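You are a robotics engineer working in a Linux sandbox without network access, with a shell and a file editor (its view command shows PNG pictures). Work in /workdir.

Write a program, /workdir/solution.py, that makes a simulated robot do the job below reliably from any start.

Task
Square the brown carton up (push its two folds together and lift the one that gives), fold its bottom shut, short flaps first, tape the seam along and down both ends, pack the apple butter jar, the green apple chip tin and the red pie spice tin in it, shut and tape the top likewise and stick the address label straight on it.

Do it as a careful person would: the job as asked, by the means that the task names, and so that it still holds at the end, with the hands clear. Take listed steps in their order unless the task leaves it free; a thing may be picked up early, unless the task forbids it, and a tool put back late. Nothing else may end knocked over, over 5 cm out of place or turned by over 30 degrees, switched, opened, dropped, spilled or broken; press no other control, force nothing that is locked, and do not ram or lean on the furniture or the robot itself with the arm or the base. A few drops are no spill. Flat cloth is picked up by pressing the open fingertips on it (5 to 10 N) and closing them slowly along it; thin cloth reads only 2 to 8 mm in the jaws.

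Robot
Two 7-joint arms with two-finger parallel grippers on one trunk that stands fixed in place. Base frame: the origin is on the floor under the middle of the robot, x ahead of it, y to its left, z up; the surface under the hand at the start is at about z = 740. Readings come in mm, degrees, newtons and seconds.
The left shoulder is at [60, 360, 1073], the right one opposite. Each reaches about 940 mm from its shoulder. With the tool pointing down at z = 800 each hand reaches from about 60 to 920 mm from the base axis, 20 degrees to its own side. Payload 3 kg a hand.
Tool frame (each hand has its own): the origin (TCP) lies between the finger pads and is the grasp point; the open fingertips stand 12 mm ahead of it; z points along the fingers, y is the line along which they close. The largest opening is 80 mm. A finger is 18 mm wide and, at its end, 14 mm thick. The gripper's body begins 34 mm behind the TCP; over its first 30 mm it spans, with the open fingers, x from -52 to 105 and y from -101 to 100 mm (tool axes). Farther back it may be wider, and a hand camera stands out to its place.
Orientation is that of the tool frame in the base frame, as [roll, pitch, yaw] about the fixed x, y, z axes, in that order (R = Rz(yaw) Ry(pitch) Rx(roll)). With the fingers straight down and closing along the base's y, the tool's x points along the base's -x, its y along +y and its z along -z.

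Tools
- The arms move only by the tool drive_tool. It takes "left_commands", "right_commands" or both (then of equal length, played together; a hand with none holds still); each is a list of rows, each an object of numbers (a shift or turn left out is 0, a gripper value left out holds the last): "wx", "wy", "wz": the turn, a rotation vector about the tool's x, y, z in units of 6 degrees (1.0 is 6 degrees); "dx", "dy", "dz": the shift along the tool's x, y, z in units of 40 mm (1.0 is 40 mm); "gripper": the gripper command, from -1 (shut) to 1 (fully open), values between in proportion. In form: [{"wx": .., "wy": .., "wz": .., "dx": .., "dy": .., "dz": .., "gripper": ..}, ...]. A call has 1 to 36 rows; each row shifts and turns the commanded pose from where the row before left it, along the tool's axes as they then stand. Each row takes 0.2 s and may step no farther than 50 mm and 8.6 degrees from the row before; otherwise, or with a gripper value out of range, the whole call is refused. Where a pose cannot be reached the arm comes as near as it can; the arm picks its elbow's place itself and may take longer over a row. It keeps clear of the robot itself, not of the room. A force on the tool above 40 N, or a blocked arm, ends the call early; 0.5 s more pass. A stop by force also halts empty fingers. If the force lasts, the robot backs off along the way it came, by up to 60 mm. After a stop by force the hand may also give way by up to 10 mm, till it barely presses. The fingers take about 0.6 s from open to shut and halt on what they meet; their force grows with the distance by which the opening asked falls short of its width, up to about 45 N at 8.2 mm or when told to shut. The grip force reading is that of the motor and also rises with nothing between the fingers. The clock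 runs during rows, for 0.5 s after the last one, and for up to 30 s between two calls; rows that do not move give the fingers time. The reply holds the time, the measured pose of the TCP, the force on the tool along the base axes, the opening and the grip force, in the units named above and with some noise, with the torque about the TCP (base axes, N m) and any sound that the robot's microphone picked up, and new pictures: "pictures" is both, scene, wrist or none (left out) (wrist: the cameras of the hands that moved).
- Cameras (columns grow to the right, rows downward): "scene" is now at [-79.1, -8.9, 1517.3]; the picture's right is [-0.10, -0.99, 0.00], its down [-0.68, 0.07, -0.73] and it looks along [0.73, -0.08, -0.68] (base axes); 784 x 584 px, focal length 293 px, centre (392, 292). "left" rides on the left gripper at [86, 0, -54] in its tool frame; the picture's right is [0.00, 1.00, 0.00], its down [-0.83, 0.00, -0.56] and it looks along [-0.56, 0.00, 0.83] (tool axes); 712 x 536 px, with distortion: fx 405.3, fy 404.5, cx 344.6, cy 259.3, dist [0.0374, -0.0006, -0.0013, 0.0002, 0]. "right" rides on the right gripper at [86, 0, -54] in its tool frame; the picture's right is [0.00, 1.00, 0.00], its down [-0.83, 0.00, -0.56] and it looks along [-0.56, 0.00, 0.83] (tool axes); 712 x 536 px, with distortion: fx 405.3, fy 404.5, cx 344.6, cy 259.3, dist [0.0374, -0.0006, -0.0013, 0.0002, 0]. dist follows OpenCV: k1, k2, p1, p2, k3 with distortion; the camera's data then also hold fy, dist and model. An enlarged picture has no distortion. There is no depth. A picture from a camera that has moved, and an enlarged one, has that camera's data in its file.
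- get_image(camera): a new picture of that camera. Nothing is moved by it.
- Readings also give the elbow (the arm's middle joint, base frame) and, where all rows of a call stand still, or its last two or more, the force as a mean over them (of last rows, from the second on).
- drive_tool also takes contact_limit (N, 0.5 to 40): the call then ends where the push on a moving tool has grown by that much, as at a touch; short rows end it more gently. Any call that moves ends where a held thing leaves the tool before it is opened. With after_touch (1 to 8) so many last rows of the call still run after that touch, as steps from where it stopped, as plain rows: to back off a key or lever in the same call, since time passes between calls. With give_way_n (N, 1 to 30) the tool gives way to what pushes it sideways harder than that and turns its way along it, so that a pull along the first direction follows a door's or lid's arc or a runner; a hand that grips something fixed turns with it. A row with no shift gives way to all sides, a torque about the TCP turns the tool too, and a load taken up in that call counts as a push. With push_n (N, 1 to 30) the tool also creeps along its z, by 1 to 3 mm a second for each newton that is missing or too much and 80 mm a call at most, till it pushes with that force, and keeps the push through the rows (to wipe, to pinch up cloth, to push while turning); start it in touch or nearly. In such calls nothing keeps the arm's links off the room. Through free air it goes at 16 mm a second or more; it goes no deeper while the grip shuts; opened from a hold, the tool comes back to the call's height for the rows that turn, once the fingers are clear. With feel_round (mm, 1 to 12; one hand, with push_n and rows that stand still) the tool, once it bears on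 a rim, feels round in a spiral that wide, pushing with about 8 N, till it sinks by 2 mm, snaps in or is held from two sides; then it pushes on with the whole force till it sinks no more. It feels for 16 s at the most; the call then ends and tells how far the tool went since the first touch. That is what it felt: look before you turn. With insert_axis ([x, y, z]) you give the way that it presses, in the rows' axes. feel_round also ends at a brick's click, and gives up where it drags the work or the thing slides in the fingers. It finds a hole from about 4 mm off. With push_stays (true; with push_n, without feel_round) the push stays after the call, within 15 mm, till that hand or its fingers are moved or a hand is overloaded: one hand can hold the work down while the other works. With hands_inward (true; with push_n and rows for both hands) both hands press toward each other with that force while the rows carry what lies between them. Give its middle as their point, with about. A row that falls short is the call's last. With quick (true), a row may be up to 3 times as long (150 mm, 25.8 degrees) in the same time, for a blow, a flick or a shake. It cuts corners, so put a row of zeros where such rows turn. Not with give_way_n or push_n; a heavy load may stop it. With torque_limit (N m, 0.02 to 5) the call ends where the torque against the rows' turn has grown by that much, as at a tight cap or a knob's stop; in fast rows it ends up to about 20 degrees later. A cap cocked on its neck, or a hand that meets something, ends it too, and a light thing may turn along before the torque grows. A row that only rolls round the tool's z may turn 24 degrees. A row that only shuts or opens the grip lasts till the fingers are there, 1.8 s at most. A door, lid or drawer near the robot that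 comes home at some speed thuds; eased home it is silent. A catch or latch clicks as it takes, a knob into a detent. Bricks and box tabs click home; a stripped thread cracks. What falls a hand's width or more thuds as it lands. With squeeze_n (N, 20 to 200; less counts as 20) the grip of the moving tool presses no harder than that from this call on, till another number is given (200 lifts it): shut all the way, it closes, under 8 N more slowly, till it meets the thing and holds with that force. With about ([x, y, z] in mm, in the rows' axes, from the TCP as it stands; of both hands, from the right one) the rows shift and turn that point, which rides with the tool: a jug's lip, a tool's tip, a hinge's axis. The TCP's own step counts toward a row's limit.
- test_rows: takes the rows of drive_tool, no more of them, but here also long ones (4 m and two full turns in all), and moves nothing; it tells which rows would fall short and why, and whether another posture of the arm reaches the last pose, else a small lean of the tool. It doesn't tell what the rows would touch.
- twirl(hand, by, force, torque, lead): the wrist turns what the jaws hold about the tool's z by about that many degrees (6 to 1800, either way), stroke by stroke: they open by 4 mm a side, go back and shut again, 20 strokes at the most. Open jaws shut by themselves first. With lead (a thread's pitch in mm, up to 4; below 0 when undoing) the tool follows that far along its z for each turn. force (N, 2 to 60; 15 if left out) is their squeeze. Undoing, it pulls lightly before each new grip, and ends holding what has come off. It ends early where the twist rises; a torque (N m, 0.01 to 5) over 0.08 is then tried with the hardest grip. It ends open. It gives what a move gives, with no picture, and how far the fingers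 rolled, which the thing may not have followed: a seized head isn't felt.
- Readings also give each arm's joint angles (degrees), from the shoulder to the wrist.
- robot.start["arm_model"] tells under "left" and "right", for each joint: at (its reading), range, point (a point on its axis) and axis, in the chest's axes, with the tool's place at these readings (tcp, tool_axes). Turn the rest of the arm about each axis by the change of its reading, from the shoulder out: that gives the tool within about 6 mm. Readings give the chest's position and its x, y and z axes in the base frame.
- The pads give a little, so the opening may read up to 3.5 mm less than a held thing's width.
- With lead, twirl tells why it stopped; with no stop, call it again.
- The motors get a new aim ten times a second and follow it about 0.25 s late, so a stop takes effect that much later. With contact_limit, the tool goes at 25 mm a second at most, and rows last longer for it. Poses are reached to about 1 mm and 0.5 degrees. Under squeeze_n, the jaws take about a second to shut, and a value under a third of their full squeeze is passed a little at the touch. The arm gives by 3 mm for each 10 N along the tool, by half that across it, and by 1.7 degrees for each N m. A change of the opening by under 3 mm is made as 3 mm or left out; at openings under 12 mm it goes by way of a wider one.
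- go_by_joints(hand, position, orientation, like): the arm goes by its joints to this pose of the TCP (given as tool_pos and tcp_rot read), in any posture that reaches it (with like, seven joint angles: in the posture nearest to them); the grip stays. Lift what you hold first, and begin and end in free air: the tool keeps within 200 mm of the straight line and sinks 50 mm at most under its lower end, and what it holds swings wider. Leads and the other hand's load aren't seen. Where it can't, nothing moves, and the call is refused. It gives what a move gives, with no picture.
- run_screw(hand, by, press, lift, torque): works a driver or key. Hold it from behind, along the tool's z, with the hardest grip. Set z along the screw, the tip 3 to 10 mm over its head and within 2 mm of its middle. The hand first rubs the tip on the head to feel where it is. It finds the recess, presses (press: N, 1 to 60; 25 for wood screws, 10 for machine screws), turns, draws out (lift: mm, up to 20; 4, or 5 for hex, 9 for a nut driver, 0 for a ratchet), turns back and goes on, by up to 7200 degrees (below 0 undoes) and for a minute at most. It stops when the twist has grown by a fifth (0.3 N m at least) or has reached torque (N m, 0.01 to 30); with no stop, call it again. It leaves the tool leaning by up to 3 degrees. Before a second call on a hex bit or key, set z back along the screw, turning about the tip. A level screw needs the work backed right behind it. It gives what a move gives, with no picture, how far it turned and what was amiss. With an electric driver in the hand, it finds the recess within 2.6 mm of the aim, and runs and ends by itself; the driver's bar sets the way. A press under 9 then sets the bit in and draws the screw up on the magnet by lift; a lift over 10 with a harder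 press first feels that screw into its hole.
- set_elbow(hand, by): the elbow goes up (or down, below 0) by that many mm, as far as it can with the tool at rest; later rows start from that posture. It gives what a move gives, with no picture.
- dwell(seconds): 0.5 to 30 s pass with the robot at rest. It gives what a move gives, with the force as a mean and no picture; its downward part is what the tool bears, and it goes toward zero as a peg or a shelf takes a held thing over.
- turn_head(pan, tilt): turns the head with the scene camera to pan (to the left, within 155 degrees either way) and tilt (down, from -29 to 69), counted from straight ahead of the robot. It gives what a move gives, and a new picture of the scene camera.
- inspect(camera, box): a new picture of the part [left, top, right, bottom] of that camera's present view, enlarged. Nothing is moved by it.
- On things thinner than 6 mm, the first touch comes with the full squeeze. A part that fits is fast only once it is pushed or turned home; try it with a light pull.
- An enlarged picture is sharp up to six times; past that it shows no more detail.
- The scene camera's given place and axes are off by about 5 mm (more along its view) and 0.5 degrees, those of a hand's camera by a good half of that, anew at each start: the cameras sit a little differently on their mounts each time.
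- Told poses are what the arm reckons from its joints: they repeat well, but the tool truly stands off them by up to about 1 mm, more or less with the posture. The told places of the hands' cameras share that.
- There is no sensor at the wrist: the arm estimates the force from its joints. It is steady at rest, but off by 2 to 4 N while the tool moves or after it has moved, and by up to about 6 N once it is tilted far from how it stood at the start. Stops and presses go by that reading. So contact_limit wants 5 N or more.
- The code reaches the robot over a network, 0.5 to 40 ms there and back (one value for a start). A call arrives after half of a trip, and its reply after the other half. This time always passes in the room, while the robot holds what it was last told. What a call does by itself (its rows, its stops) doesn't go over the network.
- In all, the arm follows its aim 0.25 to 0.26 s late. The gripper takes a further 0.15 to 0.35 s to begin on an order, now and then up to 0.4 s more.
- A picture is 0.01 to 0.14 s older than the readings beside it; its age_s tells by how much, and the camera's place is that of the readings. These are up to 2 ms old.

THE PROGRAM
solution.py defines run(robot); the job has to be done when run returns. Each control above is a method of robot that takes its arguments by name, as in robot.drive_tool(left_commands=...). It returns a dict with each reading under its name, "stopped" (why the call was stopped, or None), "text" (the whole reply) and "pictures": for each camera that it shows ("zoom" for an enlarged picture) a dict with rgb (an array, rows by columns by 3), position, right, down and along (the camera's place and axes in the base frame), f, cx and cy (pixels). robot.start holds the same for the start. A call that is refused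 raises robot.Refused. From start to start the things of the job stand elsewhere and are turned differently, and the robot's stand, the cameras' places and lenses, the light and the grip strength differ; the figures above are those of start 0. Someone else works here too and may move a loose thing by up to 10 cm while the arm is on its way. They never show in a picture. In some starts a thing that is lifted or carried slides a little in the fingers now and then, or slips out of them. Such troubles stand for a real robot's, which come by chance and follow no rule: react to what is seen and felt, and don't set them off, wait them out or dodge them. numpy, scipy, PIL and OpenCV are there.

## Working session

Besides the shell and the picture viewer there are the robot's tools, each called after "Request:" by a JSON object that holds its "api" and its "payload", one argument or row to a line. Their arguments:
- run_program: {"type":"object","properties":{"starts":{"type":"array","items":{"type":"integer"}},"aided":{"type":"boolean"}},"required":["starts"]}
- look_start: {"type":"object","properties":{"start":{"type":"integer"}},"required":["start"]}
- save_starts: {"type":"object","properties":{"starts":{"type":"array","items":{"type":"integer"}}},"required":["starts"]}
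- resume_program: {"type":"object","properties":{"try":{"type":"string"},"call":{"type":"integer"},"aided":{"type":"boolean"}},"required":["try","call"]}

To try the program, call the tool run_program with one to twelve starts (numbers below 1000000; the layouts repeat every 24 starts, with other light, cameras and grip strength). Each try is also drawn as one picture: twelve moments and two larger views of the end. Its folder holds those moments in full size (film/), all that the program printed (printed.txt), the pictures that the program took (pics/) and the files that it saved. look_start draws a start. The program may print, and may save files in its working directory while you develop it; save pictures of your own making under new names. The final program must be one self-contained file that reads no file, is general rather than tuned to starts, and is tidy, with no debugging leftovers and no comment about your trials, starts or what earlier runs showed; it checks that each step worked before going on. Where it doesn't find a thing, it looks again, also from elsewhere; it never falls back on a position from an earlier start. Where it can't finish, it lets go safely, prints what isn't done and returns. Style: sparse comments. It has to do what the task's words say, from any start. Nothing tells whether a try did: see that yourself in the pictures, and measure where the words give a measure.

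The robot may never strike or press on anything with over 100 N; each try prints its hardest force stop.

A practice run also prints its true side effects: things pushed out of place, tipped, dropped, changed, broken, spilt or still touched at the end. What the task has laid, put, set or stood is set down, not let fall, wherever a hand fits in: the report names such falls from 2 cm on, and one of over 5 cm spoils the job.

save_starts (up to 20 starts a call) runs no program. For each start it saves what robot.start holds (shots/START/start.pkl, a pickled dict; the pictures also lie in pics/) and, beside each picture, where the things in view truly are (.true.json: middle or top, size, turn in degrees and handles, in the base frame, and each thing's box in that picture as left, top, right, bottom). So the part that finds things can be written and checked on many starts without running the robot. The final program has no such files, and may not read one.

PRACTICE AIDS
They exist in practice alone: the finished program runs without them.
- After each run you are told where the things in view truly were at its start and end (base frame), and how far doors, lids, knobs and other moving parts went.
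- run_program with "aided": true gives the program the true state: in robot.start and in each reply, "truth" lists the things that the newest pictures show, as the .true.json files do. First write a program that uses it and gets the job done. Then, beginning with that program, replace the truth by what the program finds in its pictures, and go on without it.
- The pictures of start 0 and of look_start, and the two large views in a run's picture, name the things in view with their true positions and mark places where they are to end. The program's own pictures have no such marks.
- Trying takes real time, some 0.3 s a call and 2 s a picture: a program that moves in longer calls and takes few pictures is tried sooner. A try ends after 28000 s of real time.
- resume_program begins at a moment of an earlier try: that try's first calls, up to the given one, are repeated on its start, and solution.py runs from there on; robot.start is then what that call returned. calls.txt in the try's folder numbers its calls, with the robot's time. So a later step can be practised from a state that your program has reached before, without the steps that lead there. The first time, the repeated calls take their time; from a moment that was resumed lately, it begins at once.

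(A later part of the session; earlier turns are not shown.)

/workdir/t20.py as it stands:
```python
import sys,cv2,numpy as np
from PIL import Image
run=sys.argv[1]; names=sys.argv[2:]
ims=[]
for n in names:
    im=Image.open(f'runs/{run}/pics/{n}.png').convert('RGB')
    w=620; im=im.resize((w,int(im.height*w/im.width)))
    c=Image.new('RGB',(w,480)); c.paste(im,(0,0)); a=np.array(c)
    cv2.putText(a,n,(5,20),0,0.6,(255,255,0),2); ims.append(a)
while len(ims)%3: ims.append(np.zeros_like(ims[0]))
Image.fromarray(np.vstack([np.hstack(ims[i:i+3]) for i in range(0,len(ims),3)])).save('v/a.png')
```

```bash
cd /workdir; cat go.sh x.sh mk.sh lg.sh; ls dev; cat dev/stages.py dev/log.py; cat lib.py mkstate.py; ls runs | grep -E '^08[5-6]' | tr '\n' ' '
```

```text
#!/bin/sh
# go.sh [last stage|-] [state json] : dev build
cd /workdir
{ if [ -n "$2" ]; then echo "STATE = _json.loads('''$(cat $2)''')"; else echo "STATE = None"; fi
  echo "BASE = STATE['call'] if STATE else 0"
  echo "def run(robot): run_stages(robot, STATE, '$1')"; } > dev/_tail.py
./mk.sh dev/log.py dev/_tail.py
[ -n "$2" ] && grep -o '"call": [0-9]*' $2; true
#!/bin/sh
# x.sh dev/file.py state.json : runs exp(job) from that state
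cd /workdir; { echo "STATE = _json.loads('''$(cat $2)''')"; echo "BASE = STATE['call']"
cat <<'F'
def run(robot):
    job = Job(Spy(robot)); restore(job, STATE)
    try: exp(job)
    except Exception as t: print('FAILED', repr(t)); log(_tb.format_exc())
F
} > dev/_tail.py; ./mk.sh dev/log.py $1 dev/_tail.py; grep -o '"call": [0-9]*' $2
#!/bin/sh
# mk.sh [extra dev files] : builds solution.py from src/ (plus dev files)
cd /workdir; cat src/[a-z]_*.py "$@" > solution.py
python3 -m py_compile solution.py
#!/bin/sh
# lg.sh RUN FROM TO [width] : compact log between two patterns (Q=1 keeps joints)
sed -n "/$2/,/$3/p" /workdir/runs/$1*/log.txt | grep -v "^  File\|^    [a-z~^]\|>home:\|>swing:" | sed 's/drive [a-z_]*:[0-9]*>//; s/_logged_box:[0-9]*>//; s/ T[-0-9.]*,[-0-9.,]*//g; s/\[[0-9.]*\] //; s/; the commanded pose.*//' | { if [ -z "$Q" ]; then sed 's/ q[-0-9,]*//g'; else cat; fi; } | cut -c1-${4:-170}
_tail.py
base.py
dbg.py
e1.py
e2.py
e3.py
e4.py
e60.py
e61.py
ed.py
log.py
mk.sh
r.py
r_full.py
s1.json
s1.py
s2.py
s3.py
s4.py
s_gun0.json
s_sq25.json
sol_055.py
stages.py
survey.py
x1.py
x2.py
x20.py
x21.py
x22.py
x3.py
x30.py
x31.py
x32.py
x4.py
x5.py
x6.py
x7.py
x8.py
x9.py
def _label(job):
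    locate_standing(job, SHUT, close=True); job.attempt(take_label); stick_label(job)
STAGES = [('look', lambda j: j.attempt(look_round)), ('room', make_room), ('square', lambda j: j.attempt(square_up, iter((9, 10.5, 8)))),
          ('stand', stand_bottom_up), ('fold1', fold_flaps), ('tape1', tape_seam), ('tip', tip_on_end), ('upright', stand_upright),
          ('spread', spread_long_flaps), ('pack', lambda j: [j.attempt(pack_good, g) for g in GOODS]), ('erect', erect_long_flaps),
          ('fold2', fold_flaps), ('tape2', tape_seam), ('gunback', return_gun), ('label', _label), ('press', press_label)]


# ---- dev logging
import json as _json, traceback as _tb
np.set_printoptions(precision=1, suppress=True, linewidth=200)
SEEN = {}
LOG = open('log.txt', 'w')
def log(*a): print(*a, file=LOG, flush=True)
def both(*a): print(*a); log(*a)
class Spy:
    def __init__(self, robot): self.r, self.n, self.start, self.t, self.Refused = robot, 0, robot.start, 0, robot.Refused
    def __getattr__(self, name):
        def f(**kw):
            r = getattr(self.r, name)(**kw); self.n += 1; self.t = r.get('time_s', self.t)
            T = {t['name']: t for t in r.get('truth', [])}
            who = [f'{x.name}:{x.lineno}' for x in _tb.extract_stack()[:-1] if x.name not in ('call', 'move', 'go', 'grip', 'look', 'zoom', 'zoom_at', 'attempt', 'run', '<module>', '_run_code', '_run_module_as_main', 'run_path', '_run_module_code')][-2:]
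            s = f'{self.n + BASE} [{self.t:.1f}] {name[:5]} ' + '>'.join(who)
            if name in ('inspect', 'get_image'):
                SEEN.clear(); SEEN.update(T)
                c = T.get('brown carton')
                s += ' ' + ' '.join(f"{n[13:].replace(' flap','').replace('bottom','B').replace('top','T')}={v['now']}" for n, v in sorted(T.items()) if 'now' in v and abs(v['now']) > .9 and 'back wall' not in n) + (f" {c['centre']} {c['yaw']} {c['tilt']}" if c else '')
            elif name != 'test_rows':
                for h in HANDS:
                    if h + '_commands' in kw or kw.get('hand') == h or name == 'dwell':
                        s += f" |{h[0]} p" + ','.join(f'{v:.1f}' for v in r[h+'_tool_pos']) + ' F' + ','.join(f'{v:.1f}' for v in r[h+'_force']) + (' T' + ','.join(f'{v:.2f}' for v in r[h+'_torque']) if 'tape' in s or 'bear' in s or 'exp' in s else '') + f" o{r[h+'_opening']:.1f} g{r[h+'_grasp_force']:.0f} q" + ','.join(f'{v:.0f}' for v in r[h+'_joint angles'])
                if r['stopped']: s += f" STOP {r['stopped']}"
                s += ' ' + ' '.join(l[:170] for l in r['text'].split('\n') if not l.startswith(('time_s','left_','right_','left joints','right joints','chest','head','stops so far','stopped in','hardest')))
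            log(s)
            return r
        return f
def dump(job, name, n):
    d = dict(lenses={k: (l.grey.tolist(), l.error.tolist()) for k, l in job.eyes.lenses.items()},
             table=[float(job.eyes.table.front), float(job.eyes.table.left), None if job.eyes.table.leaflet is None else job.eyes.table.leaflet.tolist()],
             goods={g.name: list(map(float, p)) for g, p in job.goods.items()}, site=[job.site.work.tolist(), job.site.flat.tolist(), float(job.site.shelf)],
             call=n, stage=name, bottom_up=job.bottom_up, flaps=list(map(float, job.flaps)), packed={g.name: float(a) for g, a in job.packed.items()}, **{k: getattr(job, k).tolist() for k in ('box', 'gun', 'gun_home', 'label') if getattr(job, k) is not None})
    _json.dump(d, open(f'state_{name}.json', 'w'))
def restore(job, d):
    for k, (g, e) in d['lenses'].items(): job.eyes.lenses[k].grey, job.eyes.lenses[k].error = V(*g), V(*e)
    t = d['table']; job.eyes.table = Table(t[0], t[1], None if t[2] is None else np.array(t[2]))
    job.goods = {g: V(*d['goods'][g.name]) for g in GOODS if g.name in d['goods']}
    job.site = Site(V(*d['site'][0]), V(*d['site'][1]), d['site'][2])
    for k in ('box', 'gun', 'gun_home', 'label'): setattr(job, k, V(*d[k]) if k in d else None)
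    job.bottom_up = d.get('bottom_up', True); job.flaps = V(*d.get('flaps', OPEN)); job.packed = {g: d['packed'][g.name] for g in GOODS if g.name in d.get('packed', {})}
    job.eyes.wide = job.eyes.look('scene')
_locate_box = Job.locate_box
def _logged_box(self, name, *a, **k):
    r = _locate_box(self, name, *a, **k); log('      box', name, self.box, r[0]); return r
Job.locate_box = _logged_box
_print = print
def print(*a, **k):
    _print(*a, **k)
    if 'file' not in k: log('!!', *a)
def both(*a): print(*a)
def _wrap(name, show=lambda a, r: r):
    f = globals()[name]
    def g(*a, **k):
        r = f(*a, **k); log('      ' + name, show(a, r)); return r
    globals()[name] = g
_wrap('choose_pinch'); _wrap('look_for'); _wrap('plan_raising', lambda a, r: r and np.array(r)); _wrap('plan_aside', lambda a, r: np.array(r[1:])); _wrap('locate_standing', lambda a, r: a[0].flaps); _wrap('taped'); _wrap('label_on_top'); _wrap('goods_inside', lambda a, r: {g.colour: round(float(v), 1) for g, v in r.items()})
NAMES = 'look room square stand fold1 tape1 tip upright spread jar green red erect fold2 tape2 label press gunback'.split()
def run_stages(robot, state=None, last=None):
    spy = Spy(robot); job = Job(spy); stages = list(zip(NAMES, STEPS))
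    if state:
        restore(job, state); stages = stages[NAMES.index(state['stage']) + 1:]
    for name, (_, f, tries) in stages:
        try: job.attempt(f, tries)
        except Exception as t:
            print(f'FAILED {name} at call {spy.n + BASE}: {t!r}'); log(_tb.format_exc()); return job
        dump(job, name, spy.n + BASE); log(f'== {name} done, call {spy.n + BASE}, t={spy.t:.0f} box {job.box}')
        if name == last: break
    print(f'done to {name}, call {spy.n + BASE}')
    return job
_put = put_gun_down
def put_gun_down(job):
    job.eyes.look('right'); _put(job)
_hold = hold_flaps
def hold_flaps(job):
    job.eyes.look('right'); _hold(job)
_fit = fit
def fit(*a, **k):
    r = _fit(*a, **k)
    if len(a[1]) == 7: log('      fit7', r[0], '%.2f' % r[1])
    return r
def best_fit(shape, starts, view, colour, least, **options):
    fits = [fit(shape, start, [view], colour, **options) for start in starts]
    place, share = max(fits, key=lambda f: f[1], default=(None, 0))
    st = [x.name for x in _tb.extract_stack()[:-1] if x.name not in ('g', '_logged_box', '<lambda>')]
    log(f'      margin {st[-2]}>{st[-1]} {colour} {share:.2f} {least}')
    return place if share >= least else None
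_taped = taped
def taped(job, view, stations, least):
    def colours(across):
        points = np.array([[job.on_box(along, b, z) for b in across] for along, z in stations])
        return np.log(np.median(sample(view.rgb, view.project(points)), axis=1) + 10)
    sides = (colours(range(-55, -36, 2)) + colours(range(37, 56, 2))) / 2
    log(f'      margin taped{len(stations)} x {np.percentile(np.linalg.norm(colours(range(-12, 13, 2)) - sides, axis=1), 10):.2f} {least}')
    return _taped(job, view, stations, least)
_share_of = share_of
def share_of(view, colour, points):
    r = _share_of(view, colour, points)
    if colour == 'white': log(f'      margin white_on_feeder x {r:.2f} 0.25')
    return r
import glob, json, os, sys, time, pickle
for f in sorted(glob.glob('/workdir/src/[a-y]_*.py')): exec(compile(open(f).read(), f, 'exec'))
import tools
np.set_printoptions(precision=1, suppress=True, linewidth=200)
def draw(view, solids, img=None, col=(0,255,255)):
    img = np.clip(view.rgb,0,255).astype(np.uint8) if img is None else img
    for s in solids:
        h = cv2.convexHull(view.project(s).astype(np.float32))
        cv2.polylines(img, [np.round(h*16).astype(np.int32)], True, col, 1, cv2.LINE_AA, 4)
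    return img
def show(view, colour, solids, reach=4, k=2, tone=False):
    t=view.tone(colour); o=Outline(view,t,solids,reach); uv=o.points(np.vstack(solids))
    img=(np.dstack([t]*3)*200 if tone else np.clip(view.rgb,0,255)).astype(np.uint8)
    img=cv2.resize(img,None,fx=k,fy=k,interpolation=cv2.INTER_LINEAR)
    for a,b,keep in zip(uv,o.edge,o.keep):
        if keep:
            cv2.circle(img,tuple(((a+.5)*k).astype(int)),1,(0,255,255),-1); cv2.circle(img,tuple(((b+.5)*k).astype(int)),1,(255,0,0),-1)
    lo=np.maximum(uv.min(0)-25,0).astype(int)*k; hi=(uv.max(0)+25).astype(int)*k
    return img[lo[1]:hi[1],lo[0]:hi[0]]
def sheet(ims,cols,w,name='v/a.png'):
    ims=[cv2.resize(a,(w,int(a.shape[0]*w/a.shape[1])),interpolation=cv2.INTER_AREA) for a in ims]
    rows=[]
    for i in range(0,len(ims),cols):
        r=ims[i:i+cols]; h=max(a.shape[0] for a in r); row=np.zeros((h,w*cols,3),np.uint8)
        for j,a in enumerate(r): row[:a.shape[0],j*w:(j+1)*w]=a
        rows.append(row)
    tools.save('/workdir/'+name,np.vstack(rows))
def true_things(i):
    T={}
    for f in glob.glob(f'/workdir/shots/{i%24}/pics/*.true.json'):
        for t in json.load(open(f))['things']: T[t['name']]=t
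    return T
def true_flat(i):
    T=true_things(i)
    if 'brown carton' in T: c=T['brown carton']; return V(*(V(*c['centre'])+70*heading(c['yaw']))[:2],c['yaw'])
    c=T['brown carton inside']; y=c['yaw']; p=V(*c.get('centre',c.get('top')))+45*heading(y+90)+70*heading(y); return V(p[0],p[1],y)
def pics(d,kind): return [tools.load(f) for f in sorted(glob.glob(f'/workdir/{d}/pics/*_{kind}.png')) if not os.path.basename(f).startswith('000')]
def state(run, stage='look'): return json.load(open(glob.glob(f'/workdir/runs/{run}/state_{stage}.json')[0]))
def view_of(run, name):
    cam = name.split('_')[1]; cam = 'scene' if cam == 'zoom' else cam
    L = Lens(6, .6); g, e = state(run)['lenses'][cam]; L.grey, L.error = V(*g), V(*e)
    return View(tools.load(f'/workdir/runs/{run}/pics/{name}.png'), L)
import re
def shots(run):
    """[(log line index, picture name)] for every picture the program took, and the log lines"""
    L = open(f'/workdir/runs/{run}/log.txt').read().split('\n')
    idx = [i for i, l in enumerate(L) if re.match(r'\d+ \[[\d.]+\] (get_i|inspe|turn_)', l)]
    names = sorted((os.path.basename(f)[:-4] for f in glob.glob(f'/workdir/runs/{run}/pics/*.png') if not os.path.basename(f).startswith('000')), key=lambda s: int(s.split('_')[0]))
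    assert len(idx) == len(names), (len(idx), len(names))
    return list(zip(idx, names)), L
def nums(s): return V(*map(float, re.findall(r'-?\d+\.?\d*', s)))
class FakeJob(Job):
    def __init__(self, box, bottom_up): self.box, self.bottom_up = V(*box), bottom_up
from t14 import *
def mkstate(run, call, stage, box, gun, label, goods={}, bottom_up=False, flaps=SHUT, name=None):
    L,vs,table,place=survey(run)
    fit(flat_carton, place, vs[1:], 'card', (28, 14, 6, 3, 2, 2), list(L.values()))
    table=find_table(vs[0]); label=V(*label)
    feeder_side = feeder(label)[0][:, 1].max()
    free_to = table.front + 380 if table.leaflet is None else table.leaflet[:, 0].min()
    x = max(table.front + 90, min(610, free_to - 225)); flat = V(x, max(40, feeder_side + 305), -90)
    y, azimuth = (np.interp(x, (525, 610, 645), values) for values in ((80, 10, -15), (10, 1, -3)))
    work = V(x, max(y, feeder_side + 130), azimuth)
    d=dict(lenses={k:(l.grey.tolist(),l.error.tolist()) for k,l in L.items()}, table=[float(table.front),float(table.left),None if table.leaflet is None else table.leaflet.tolist()],
      goods=goods, site=[work.tolist(),flat.tolist(),float(max(flat[1]+335,place[1]+250))], call=call, stage=stage, bottom_up=bottom_up, flaps=list(map(float,flaps)), packed={}, box=list(box), gun=list(gun), gun_home=list(gun), label=label.tolist())
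    f=f'runs/{run}/state_{name or stage}.json'; json.dump(d,open(f,'w')); print(f)
085_start29 085_start31 085_start35 085_start37 085_start38 085_start40 085_start41 085_start42 085_start45 085_start54 085_start56 085_start71 086_start145 086_start153 
```

```bash
cd /workdir; python3 t20.py 098_start186 328_zoom 344_zoom 360_zoom 377_zoom 389_zoom 404_zoom; cp v/a.png v/b.png; python3 t20.py 098_start188 337_zoom 353_zoom 356_left ../../098_start178/pics/325_zoom ../../098_start178/pics/341_zoom ../../098_start183/pics/111_zoom; sed -n '288,352p' runs/098_start186/calls.txt | tr '\n' ';'; cat dev/x30.py dev/x31.py dev/x32.py | head -80
```

```text
288 608.5 s drive_tool;289 609.9 s drive_tool;290 609.9 s get_image;291 611.7 s drive_tool;292 613.7 s drive_tool;293 615.6 s drive_tool;294 617.4 s drive_tool;295 618.6 s drive_tool;296 618.6 s inspect;297 622.0 s drive_tool;298 622.0 s get_image;299 625.4 s drive_tool;300 625.4 s get_image;301 628.7 s drive_tool;302 628.7 s inspect;303 630.6 s drive_tool;304 631.9 s drive_tool;305 631.9 s get_image;306 633.8 s drive_tool;307 635.8 s drive_tool;308 637.0 s drive_tool;309 638.8 s drive_tool;310 640.2 s drive_tool;311 640.3 s inspect;312 643.7 s drive_tool;313 643.7 s get_image;314 647.1 s drive_tool;315 647.1 s get_image;316 650.4 s drive_tool;317 652.2 s go_by_joints;318 652.2 s inspect;319 654.1 s drive_tool;320 655.4 s drive_tool;321 655.4 s get_image;322 657.2 s drive_tool;323 659.4 s drive_tool;324 661.5 s drive_tool;325 663.9 s drive_tool;326 665.6 s drive_tool;327 667.9 s drive_tool;328 667.9 s inspect;329 671.3 s drive_tool;330 671.3 s get_image;331 674.6 s drive_tool;332 674.7 s get_image;333 678.6 s drive_tool;334 678.6 s inspect;335 685.0 s drive_tool;336 688.5 s drive_tool;337 690.5 s drive_tool;338 698.4 s drive_tool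;339 699.5 s drive_tool;340 701.4 s drive_tool;341 702.7 s drive_tool;342 704.2 s drive_tool;343 707.3 s drive_tool;344 709.3 s go_by_joints;345 709.3 s inspect;346 711.1 s drive_tool;347 712.4 s drive_tool;348 712.4 s get_image;349 714.3 s drive_tool;350 716.3 s drive_tool;351 718.2 s drive_tool;352 719.9 s drive_tool;
DROPS = [([703, -289], -45, 1), ([633, -301], -45, 0), ([543, -258], -60, 1), ([603, -239], -60, 0), ([579, -166], -75, 1), ([593, -270], -75, 0), ([627, -299], -30, 1), ([542, -213], -30, 0), ([700, -249], -60, 1), ([574, -332], -45, 1), ([568, -320], -60, 0), ([706, -255], -45, 0)]
def drop_gun(job):
    arms = job.arms
    _, lean, up = min(DROPS, key=lambda d: apart(d[0], job.label))
    job.box = job.site.work.copy(); job.bottom_up = bool(up)
    job.attempt(take_gun)
    g = gun_way(job)
    way = g[:2] + [shifted(roller_at(job, 90, job.rim() + 70, lean), -200 * Y)]
    arms.go('right', way, step=25, turn=6)
    arms.grip('right', 50, wait=10)
    arms.let_go()
    job.eyes.zoom_across(job.eyes.table.left - 1300, 100)
    print('dropped at', lean, up)
def run(robot):
    job = run_stages(robot, None, 'look')
    drop_gun(job)
STATE, BASE = None, 0

_zoom_at = Eyes.zoom_at
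def blind(self, point, radius, height=0):
    v = _zoom_at(self, point, radius, height)
    if height == 260 and radius in (150, 250): v.rgb[:] = 150
    return v
Eyes.zoom_at = blind
def run(robot): run_stages(robot, None, 'tape1')
STATE, BASE = None, 0

_look_over = Eyes.look_over
def blind(self, hand, point, height, back, azimuth=180):
    v = _look_over(self, hand, point, height, back, azimuth)
    if height == 350 and back == 100 and azimuth > 150: v.rgb[:] = 150
    return v
Eyes.look_over = blind
def run(robot): run_stages(robot, None, '-')
STATE, BASE = None, 0
```

View /workdir/v/b.png

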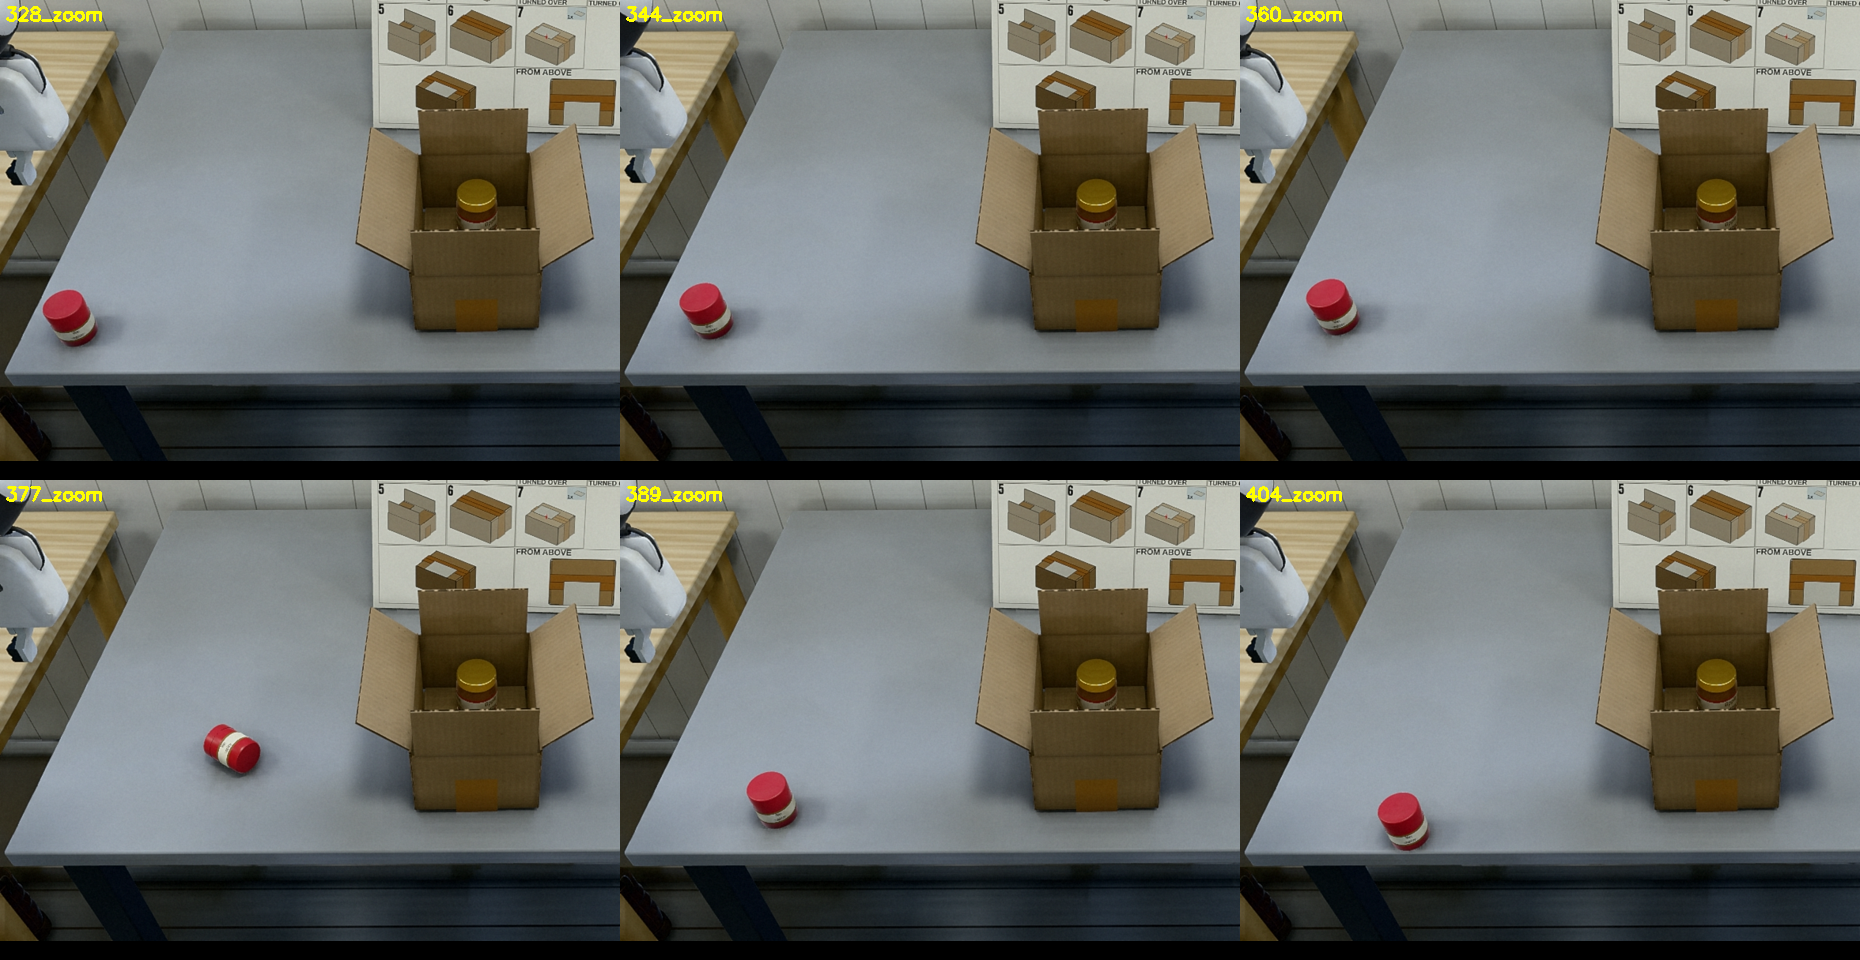

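View /workdir/v/a.png

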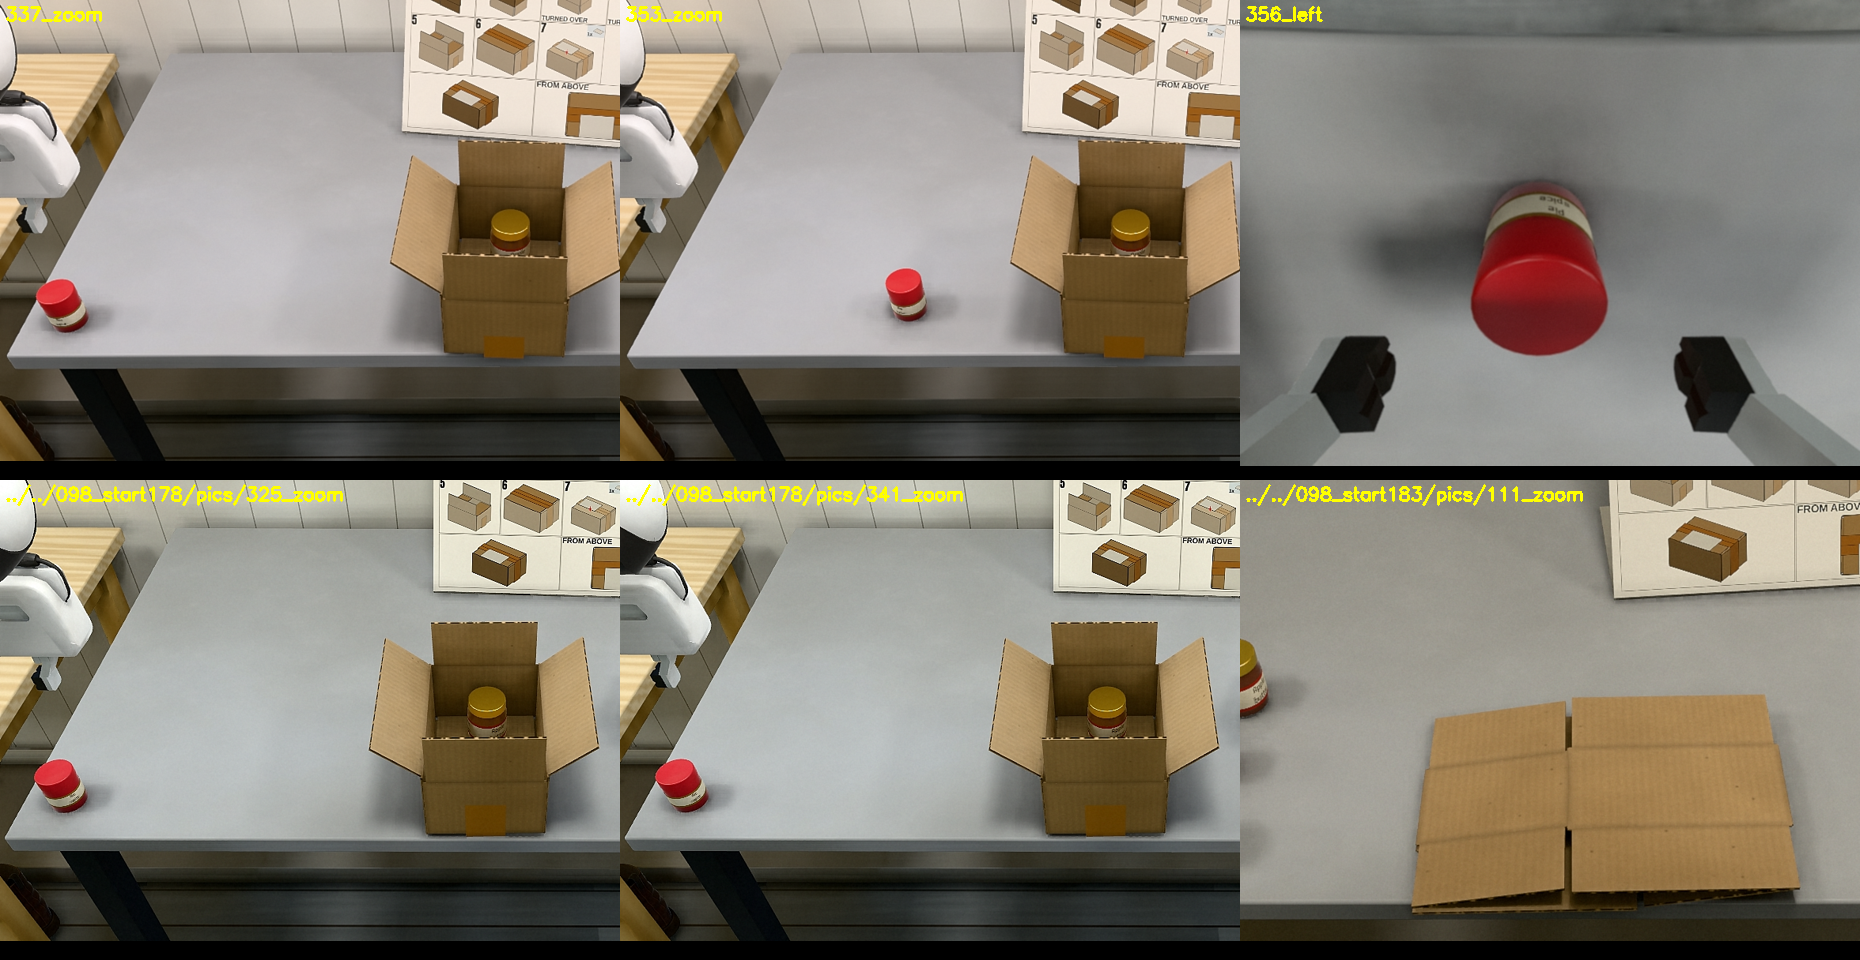

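```bash
cd /workdir; for f in $(grep -l "held thing left" runs/*/log.txt); do r=$(echo $f | cut -d/ -f2); grep "STOP.*held thing left" $f | sed "s/^/$r /; s/ T[-0-9.]*,[-0-9.,]*//g; s/ q[-0-9,]*//g; s/; the commanded.*//; s/STOP stopped in//; s/: the held thing left the tool//" | cut -c1-170; done; echo; grep -c . /dev/null; for f in runs/0{79,87,97,98}_*/printed.txt; do grep -H "held thing\|slipped" $f | sed 's/; the commanded.*//; s/runs.//; s/.printed.txt:Trying again//' ; done; grep -h "slipped out" runs/*/log.txt | sort | uniq -c
```

```text
056_start1 41 [56.4] drive make_room:927>put_one_aside:914 |l p717.4,99.5,858.7 F0.4,0.3,-0.7 o26.5 g0  row 4 (left hand)
056_start7 255 [574.7] drive tape_seam:1421>put_gun_down:1278 |r p625.7,-38.7,1163.5 F-2.5,0.5,-0.6 o0.0 g15  row 3 (right hand)
056_start8 42 [65.9] drive make_room:927>put_one_aside:914 |l p707.6,394.2,868.2 F0.0,-0.6,1.4 o0.0 g0  row 13 (left hand)
056_start8 230 [511.1] drive tape_seam:1421>put_gun_down:1278 |r p871.3,-473.5,800.2 F0.8,-0.4,4.0 o0.0 g30  row 12 (right hand)
056_start9 41 [52.0] drive make_room:927>put_one_aside:914 |l p364.2,160.4,868.8 F-2.6,-1.0,1.0 o2.3 g0  row 5 (left hand)
057_start7 199 [426.6] drive exp:1797 |r p746.3,-358.2,977.3 F0.0,0.1,1.3 o0.0 g16  row 24 (right hand)
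059_start7 193 [430.3] drive put_gun_down:1831>put_gun_down:1305 |r p686.2,-380.8,933.8 F-0.5,0.5,0.4 o0.0 g16  row 33 (right hand)
061_start1 189 [435.6] drive put_gun_down:1844>put_gun_down:1310 |r p689.0,-241.3,1124.8 F-2.2,-3.4,-1.8 o0.0 g19  row 14 (right hand)
061_start1 284 [622.0] drive pack_good:1617>lower_into_box:1630 |l p705.6,377.7,944.7 F-0.2,-0.2,0.2 o0.0 g19  row 7 (left hand)
061_start10 27 [34.1] drive make_room:940>put_one_aside:927 |l p676.4,285.5,884.3 F0.6,-0.5,0.0 o0.0 g5  row 5 (left hand)
061_start12 35 [47.4] drive make_room:940>put_one_aside:927 |l p807.7,-3.0,873.7 F-1.2,-0.2,-1.4 o0.0 g35  row 4 (left hand)
061_start12 73 [113.9] drive make_room:940>put_one_aside:927 |l p514.6,136.2,880.2 F-1.4,0.3,-0.7 o0.0 g34  row 5 (left hand)
061_start4 253 [568.1] drive pack_good:1617>lower_into_box:1630 |l p706.9,390.4,962.0 F-0.8,1.6,0.4 o0.0 g24  row 7 (left hand)
061_start6 291 [637.2] drive pack_good:1617>lower_into_box:1630 |l p705.4,450.1,893.7 F-0.5,-1.0,0.3 o9.7 g0  row 4 (left hand)
061_start8 27 [36.8] drive make_room:940>put_one_aside:927 |l p872.0,161.4,883.9 F1.1,-0.1,1.0 o36.0 g0  row 7 (left hand)
067_start7 267 [569.9] drive pack_good:1719>lower_into_box:1732 |l p556.1,540.6,943.5 F0.9,0.8,-2.6 o0.0 g2  row 6 (left hand)
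068_start7 286 [602.3] drive pack_good:1719>lower_into_box:1735 |l p583.7,361.9,984.3 F1.3,0.2,-2.0 o4.1 g0  row 12 (left hand)
070_start0 402 [885.9] drive put_gun_down:1948>put_gun_down:1412 |r p657.9,-208.7,1078.3 F-2.4,0.0,-0.1 o0.0 g35  row 12 (right hand)
070_start9 364 [768.3] drive tape_seam:1578>take_gun:1397 |r p500.6,-555.5,857.5 F-0.2,0.6,-1.3 o0.0 g18  row 7 (right hand)
073_start0 403 [886.1] drive exp:2001>put_gun_down:1426 |r p657.4,-212.6,1075.6 F-2.5,-0.3,0.2 o0.0 g34  row 12 (right hand)
075_start26 172 [382.9] drive tape_seam:1595>run_tape:1519 |r p777.7,17.4,1139.6 F-1.0,-1.3,0.8 o0.0 g31  row 10 (right hand)
075_start26 173 [383.9] drive tape_seam:1597>leave_seam:1552 |r p777.7,17.4,1139.3 F-0.7,-1.4,0.9 o0.0 g31  row 1 (right hand)
075_start27 269 [583.0] drive pack_good:1733>lower_into_box:1746 |l p658.3,457.6,889.8 F0.2,-0.2,0.4 o0.0 g10  row 4 (left hand)
075_start32 27 [36.5] drive put_aside:1007>move_good:968 |l p894.5,140.3,886.3 F3.7,1.7,-1.1 o0.0 g0  row 8 (left hand)
075_start44 165 [368.8] drive tape_seam:1592>take_gun:1411 |r p744.1,-463.5,846.7 F2.0,0.8,-2.5 o0.0 g21  row 6 (right hand)
078_start54 27 [38.9] drive put_aside:1022>move_good:983 |l p564.7,448.2,820.5 F1.7,0.4,-0.2 o0.0 g31  row 26 (left hand)
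082_start126 369 [792.5] drive tape_seam:1638>take_gun:1454 |r p682.8,-446.7,849.8 F-1.0,0.8,-1.7 o0.0 g28  row 6 (right hand)
082_start134 283 [607.3] drive pack_good:1779>lower_into_box:1792 |l p505.9,508.4,998.7 F1.5,-0.4,-1.4 o0.0 g16  row 8 (left hand)
082_start134 325 [687.8] drive pack_good:1779>lower_into_box:1795 |l p588.0,327.8,983.2 F0.5,-1.0,-0.3 o33.2 g0  row 11 (left hand)
082_start136 157 [347.8] drive tape_seam:1638>take_gun:1454 |r p721.0,-473.1,868.0 F-1.6,0.7,0.9 o0.0 g30  row 7 (right hand)
082_start140 283 [625.6] drive pack_good:1779>lower_into_box:1792 |l p604.6,442.7,905.4 F0.4,0.0,-0.9 o0.0 g22  row 5 (left hand)
084_start143 296 [623.9] drive pack_good:1780>lower_into_box:1793 |l p658.1,400.7,911.2 F0.0,-0.4,0.3 o31.6 g0  row 5 (left hand)
084_start151 387 [817.1] drive tape_seam:1641>run_tape:1563 |r p631.9,-398.6,983.0 F-0.8,2.1,-0.8 o0.0 g18  row 8 (right hand)
085_start31 29 [46.7] go_by home:705>swing:681 |r p467.4,-278.4,1022.8 F-4.4,-1.1,-2.0 o40.4 g0 STOP stopped (right hand)
085_start35 30 [47.3] go_by home:705>swing:681 |r p479.6,-268.6,1006.5 F-2.4,0.3,3.6 o50.0 g0 STOP stopped (right hand)
085_start40 29 [46.8] go_by home:705>swing:681 |r p522.9,-295.3,1063.8 F-0.4,-1.3,-0.8 o50.0 g0 STOP stopped (right hand)
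085_start42 28 [45.2] drive drop_gun:2076>let_go:717 |r p556.9,-218.5,1036.2 F4.1,0.8,-1.1 o49.6 g0  row 4 (right hand)
096_start1044 380 [815.4] drive tape_seam:1640>take_gun:1456 |r p703.2,-563.9,843.9 F-0.8,0.0,2.3 o0.0 g32  row 6 (right hand)
096_start165 375 [816.5] drive tape_seam:1643>run_tape:1565 |r p723.4,-441.4,926.9 F-1.1,-0.6,1.0 o0.0 g32  row 5 (right hand)

0
079_start126: stopped in row 7 (right hand): the held thing left the tool
079_start128: stopped in row 8 (left hand): the held thing left the tool
087_start162: stopped in row 6 (left hand): the held thing left the tool
087_start163: stopped in row 7 (right hand): the held thing left the tool
097_start174: stopped in row 5 (left hand): the held thing left the tool
098_start178: stopped in row 4 (left hand): the held thing left the tool
098_start181: stopped in row 5 (right hand): the held thing left the tool
098_start181: stopped in row 7 (left hand): the held thing left the tool
098_start184: stopped in row 5 (right hand): the held thing left the tool
098_start184: stopped in row 36 (right hand): the held thing left the tool
098_start185: stopped in row 12 (right hand): the held thing left the tool
098_start186: stopped in row 8 (left hand): the held thing left the tool
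098_start186: stopped in row 5 (left hand): the held thing left the tool
098_start186: stopped in row 10 (left hand): the held thing left the tool
098_start186: stopped in row 8 (left hand): the held thing left the tool
098_start188: stopped in row 15 (left hand): the held thing left the tool
098_start188: stopped in row 5 (right hand): the held thing left the tool
```

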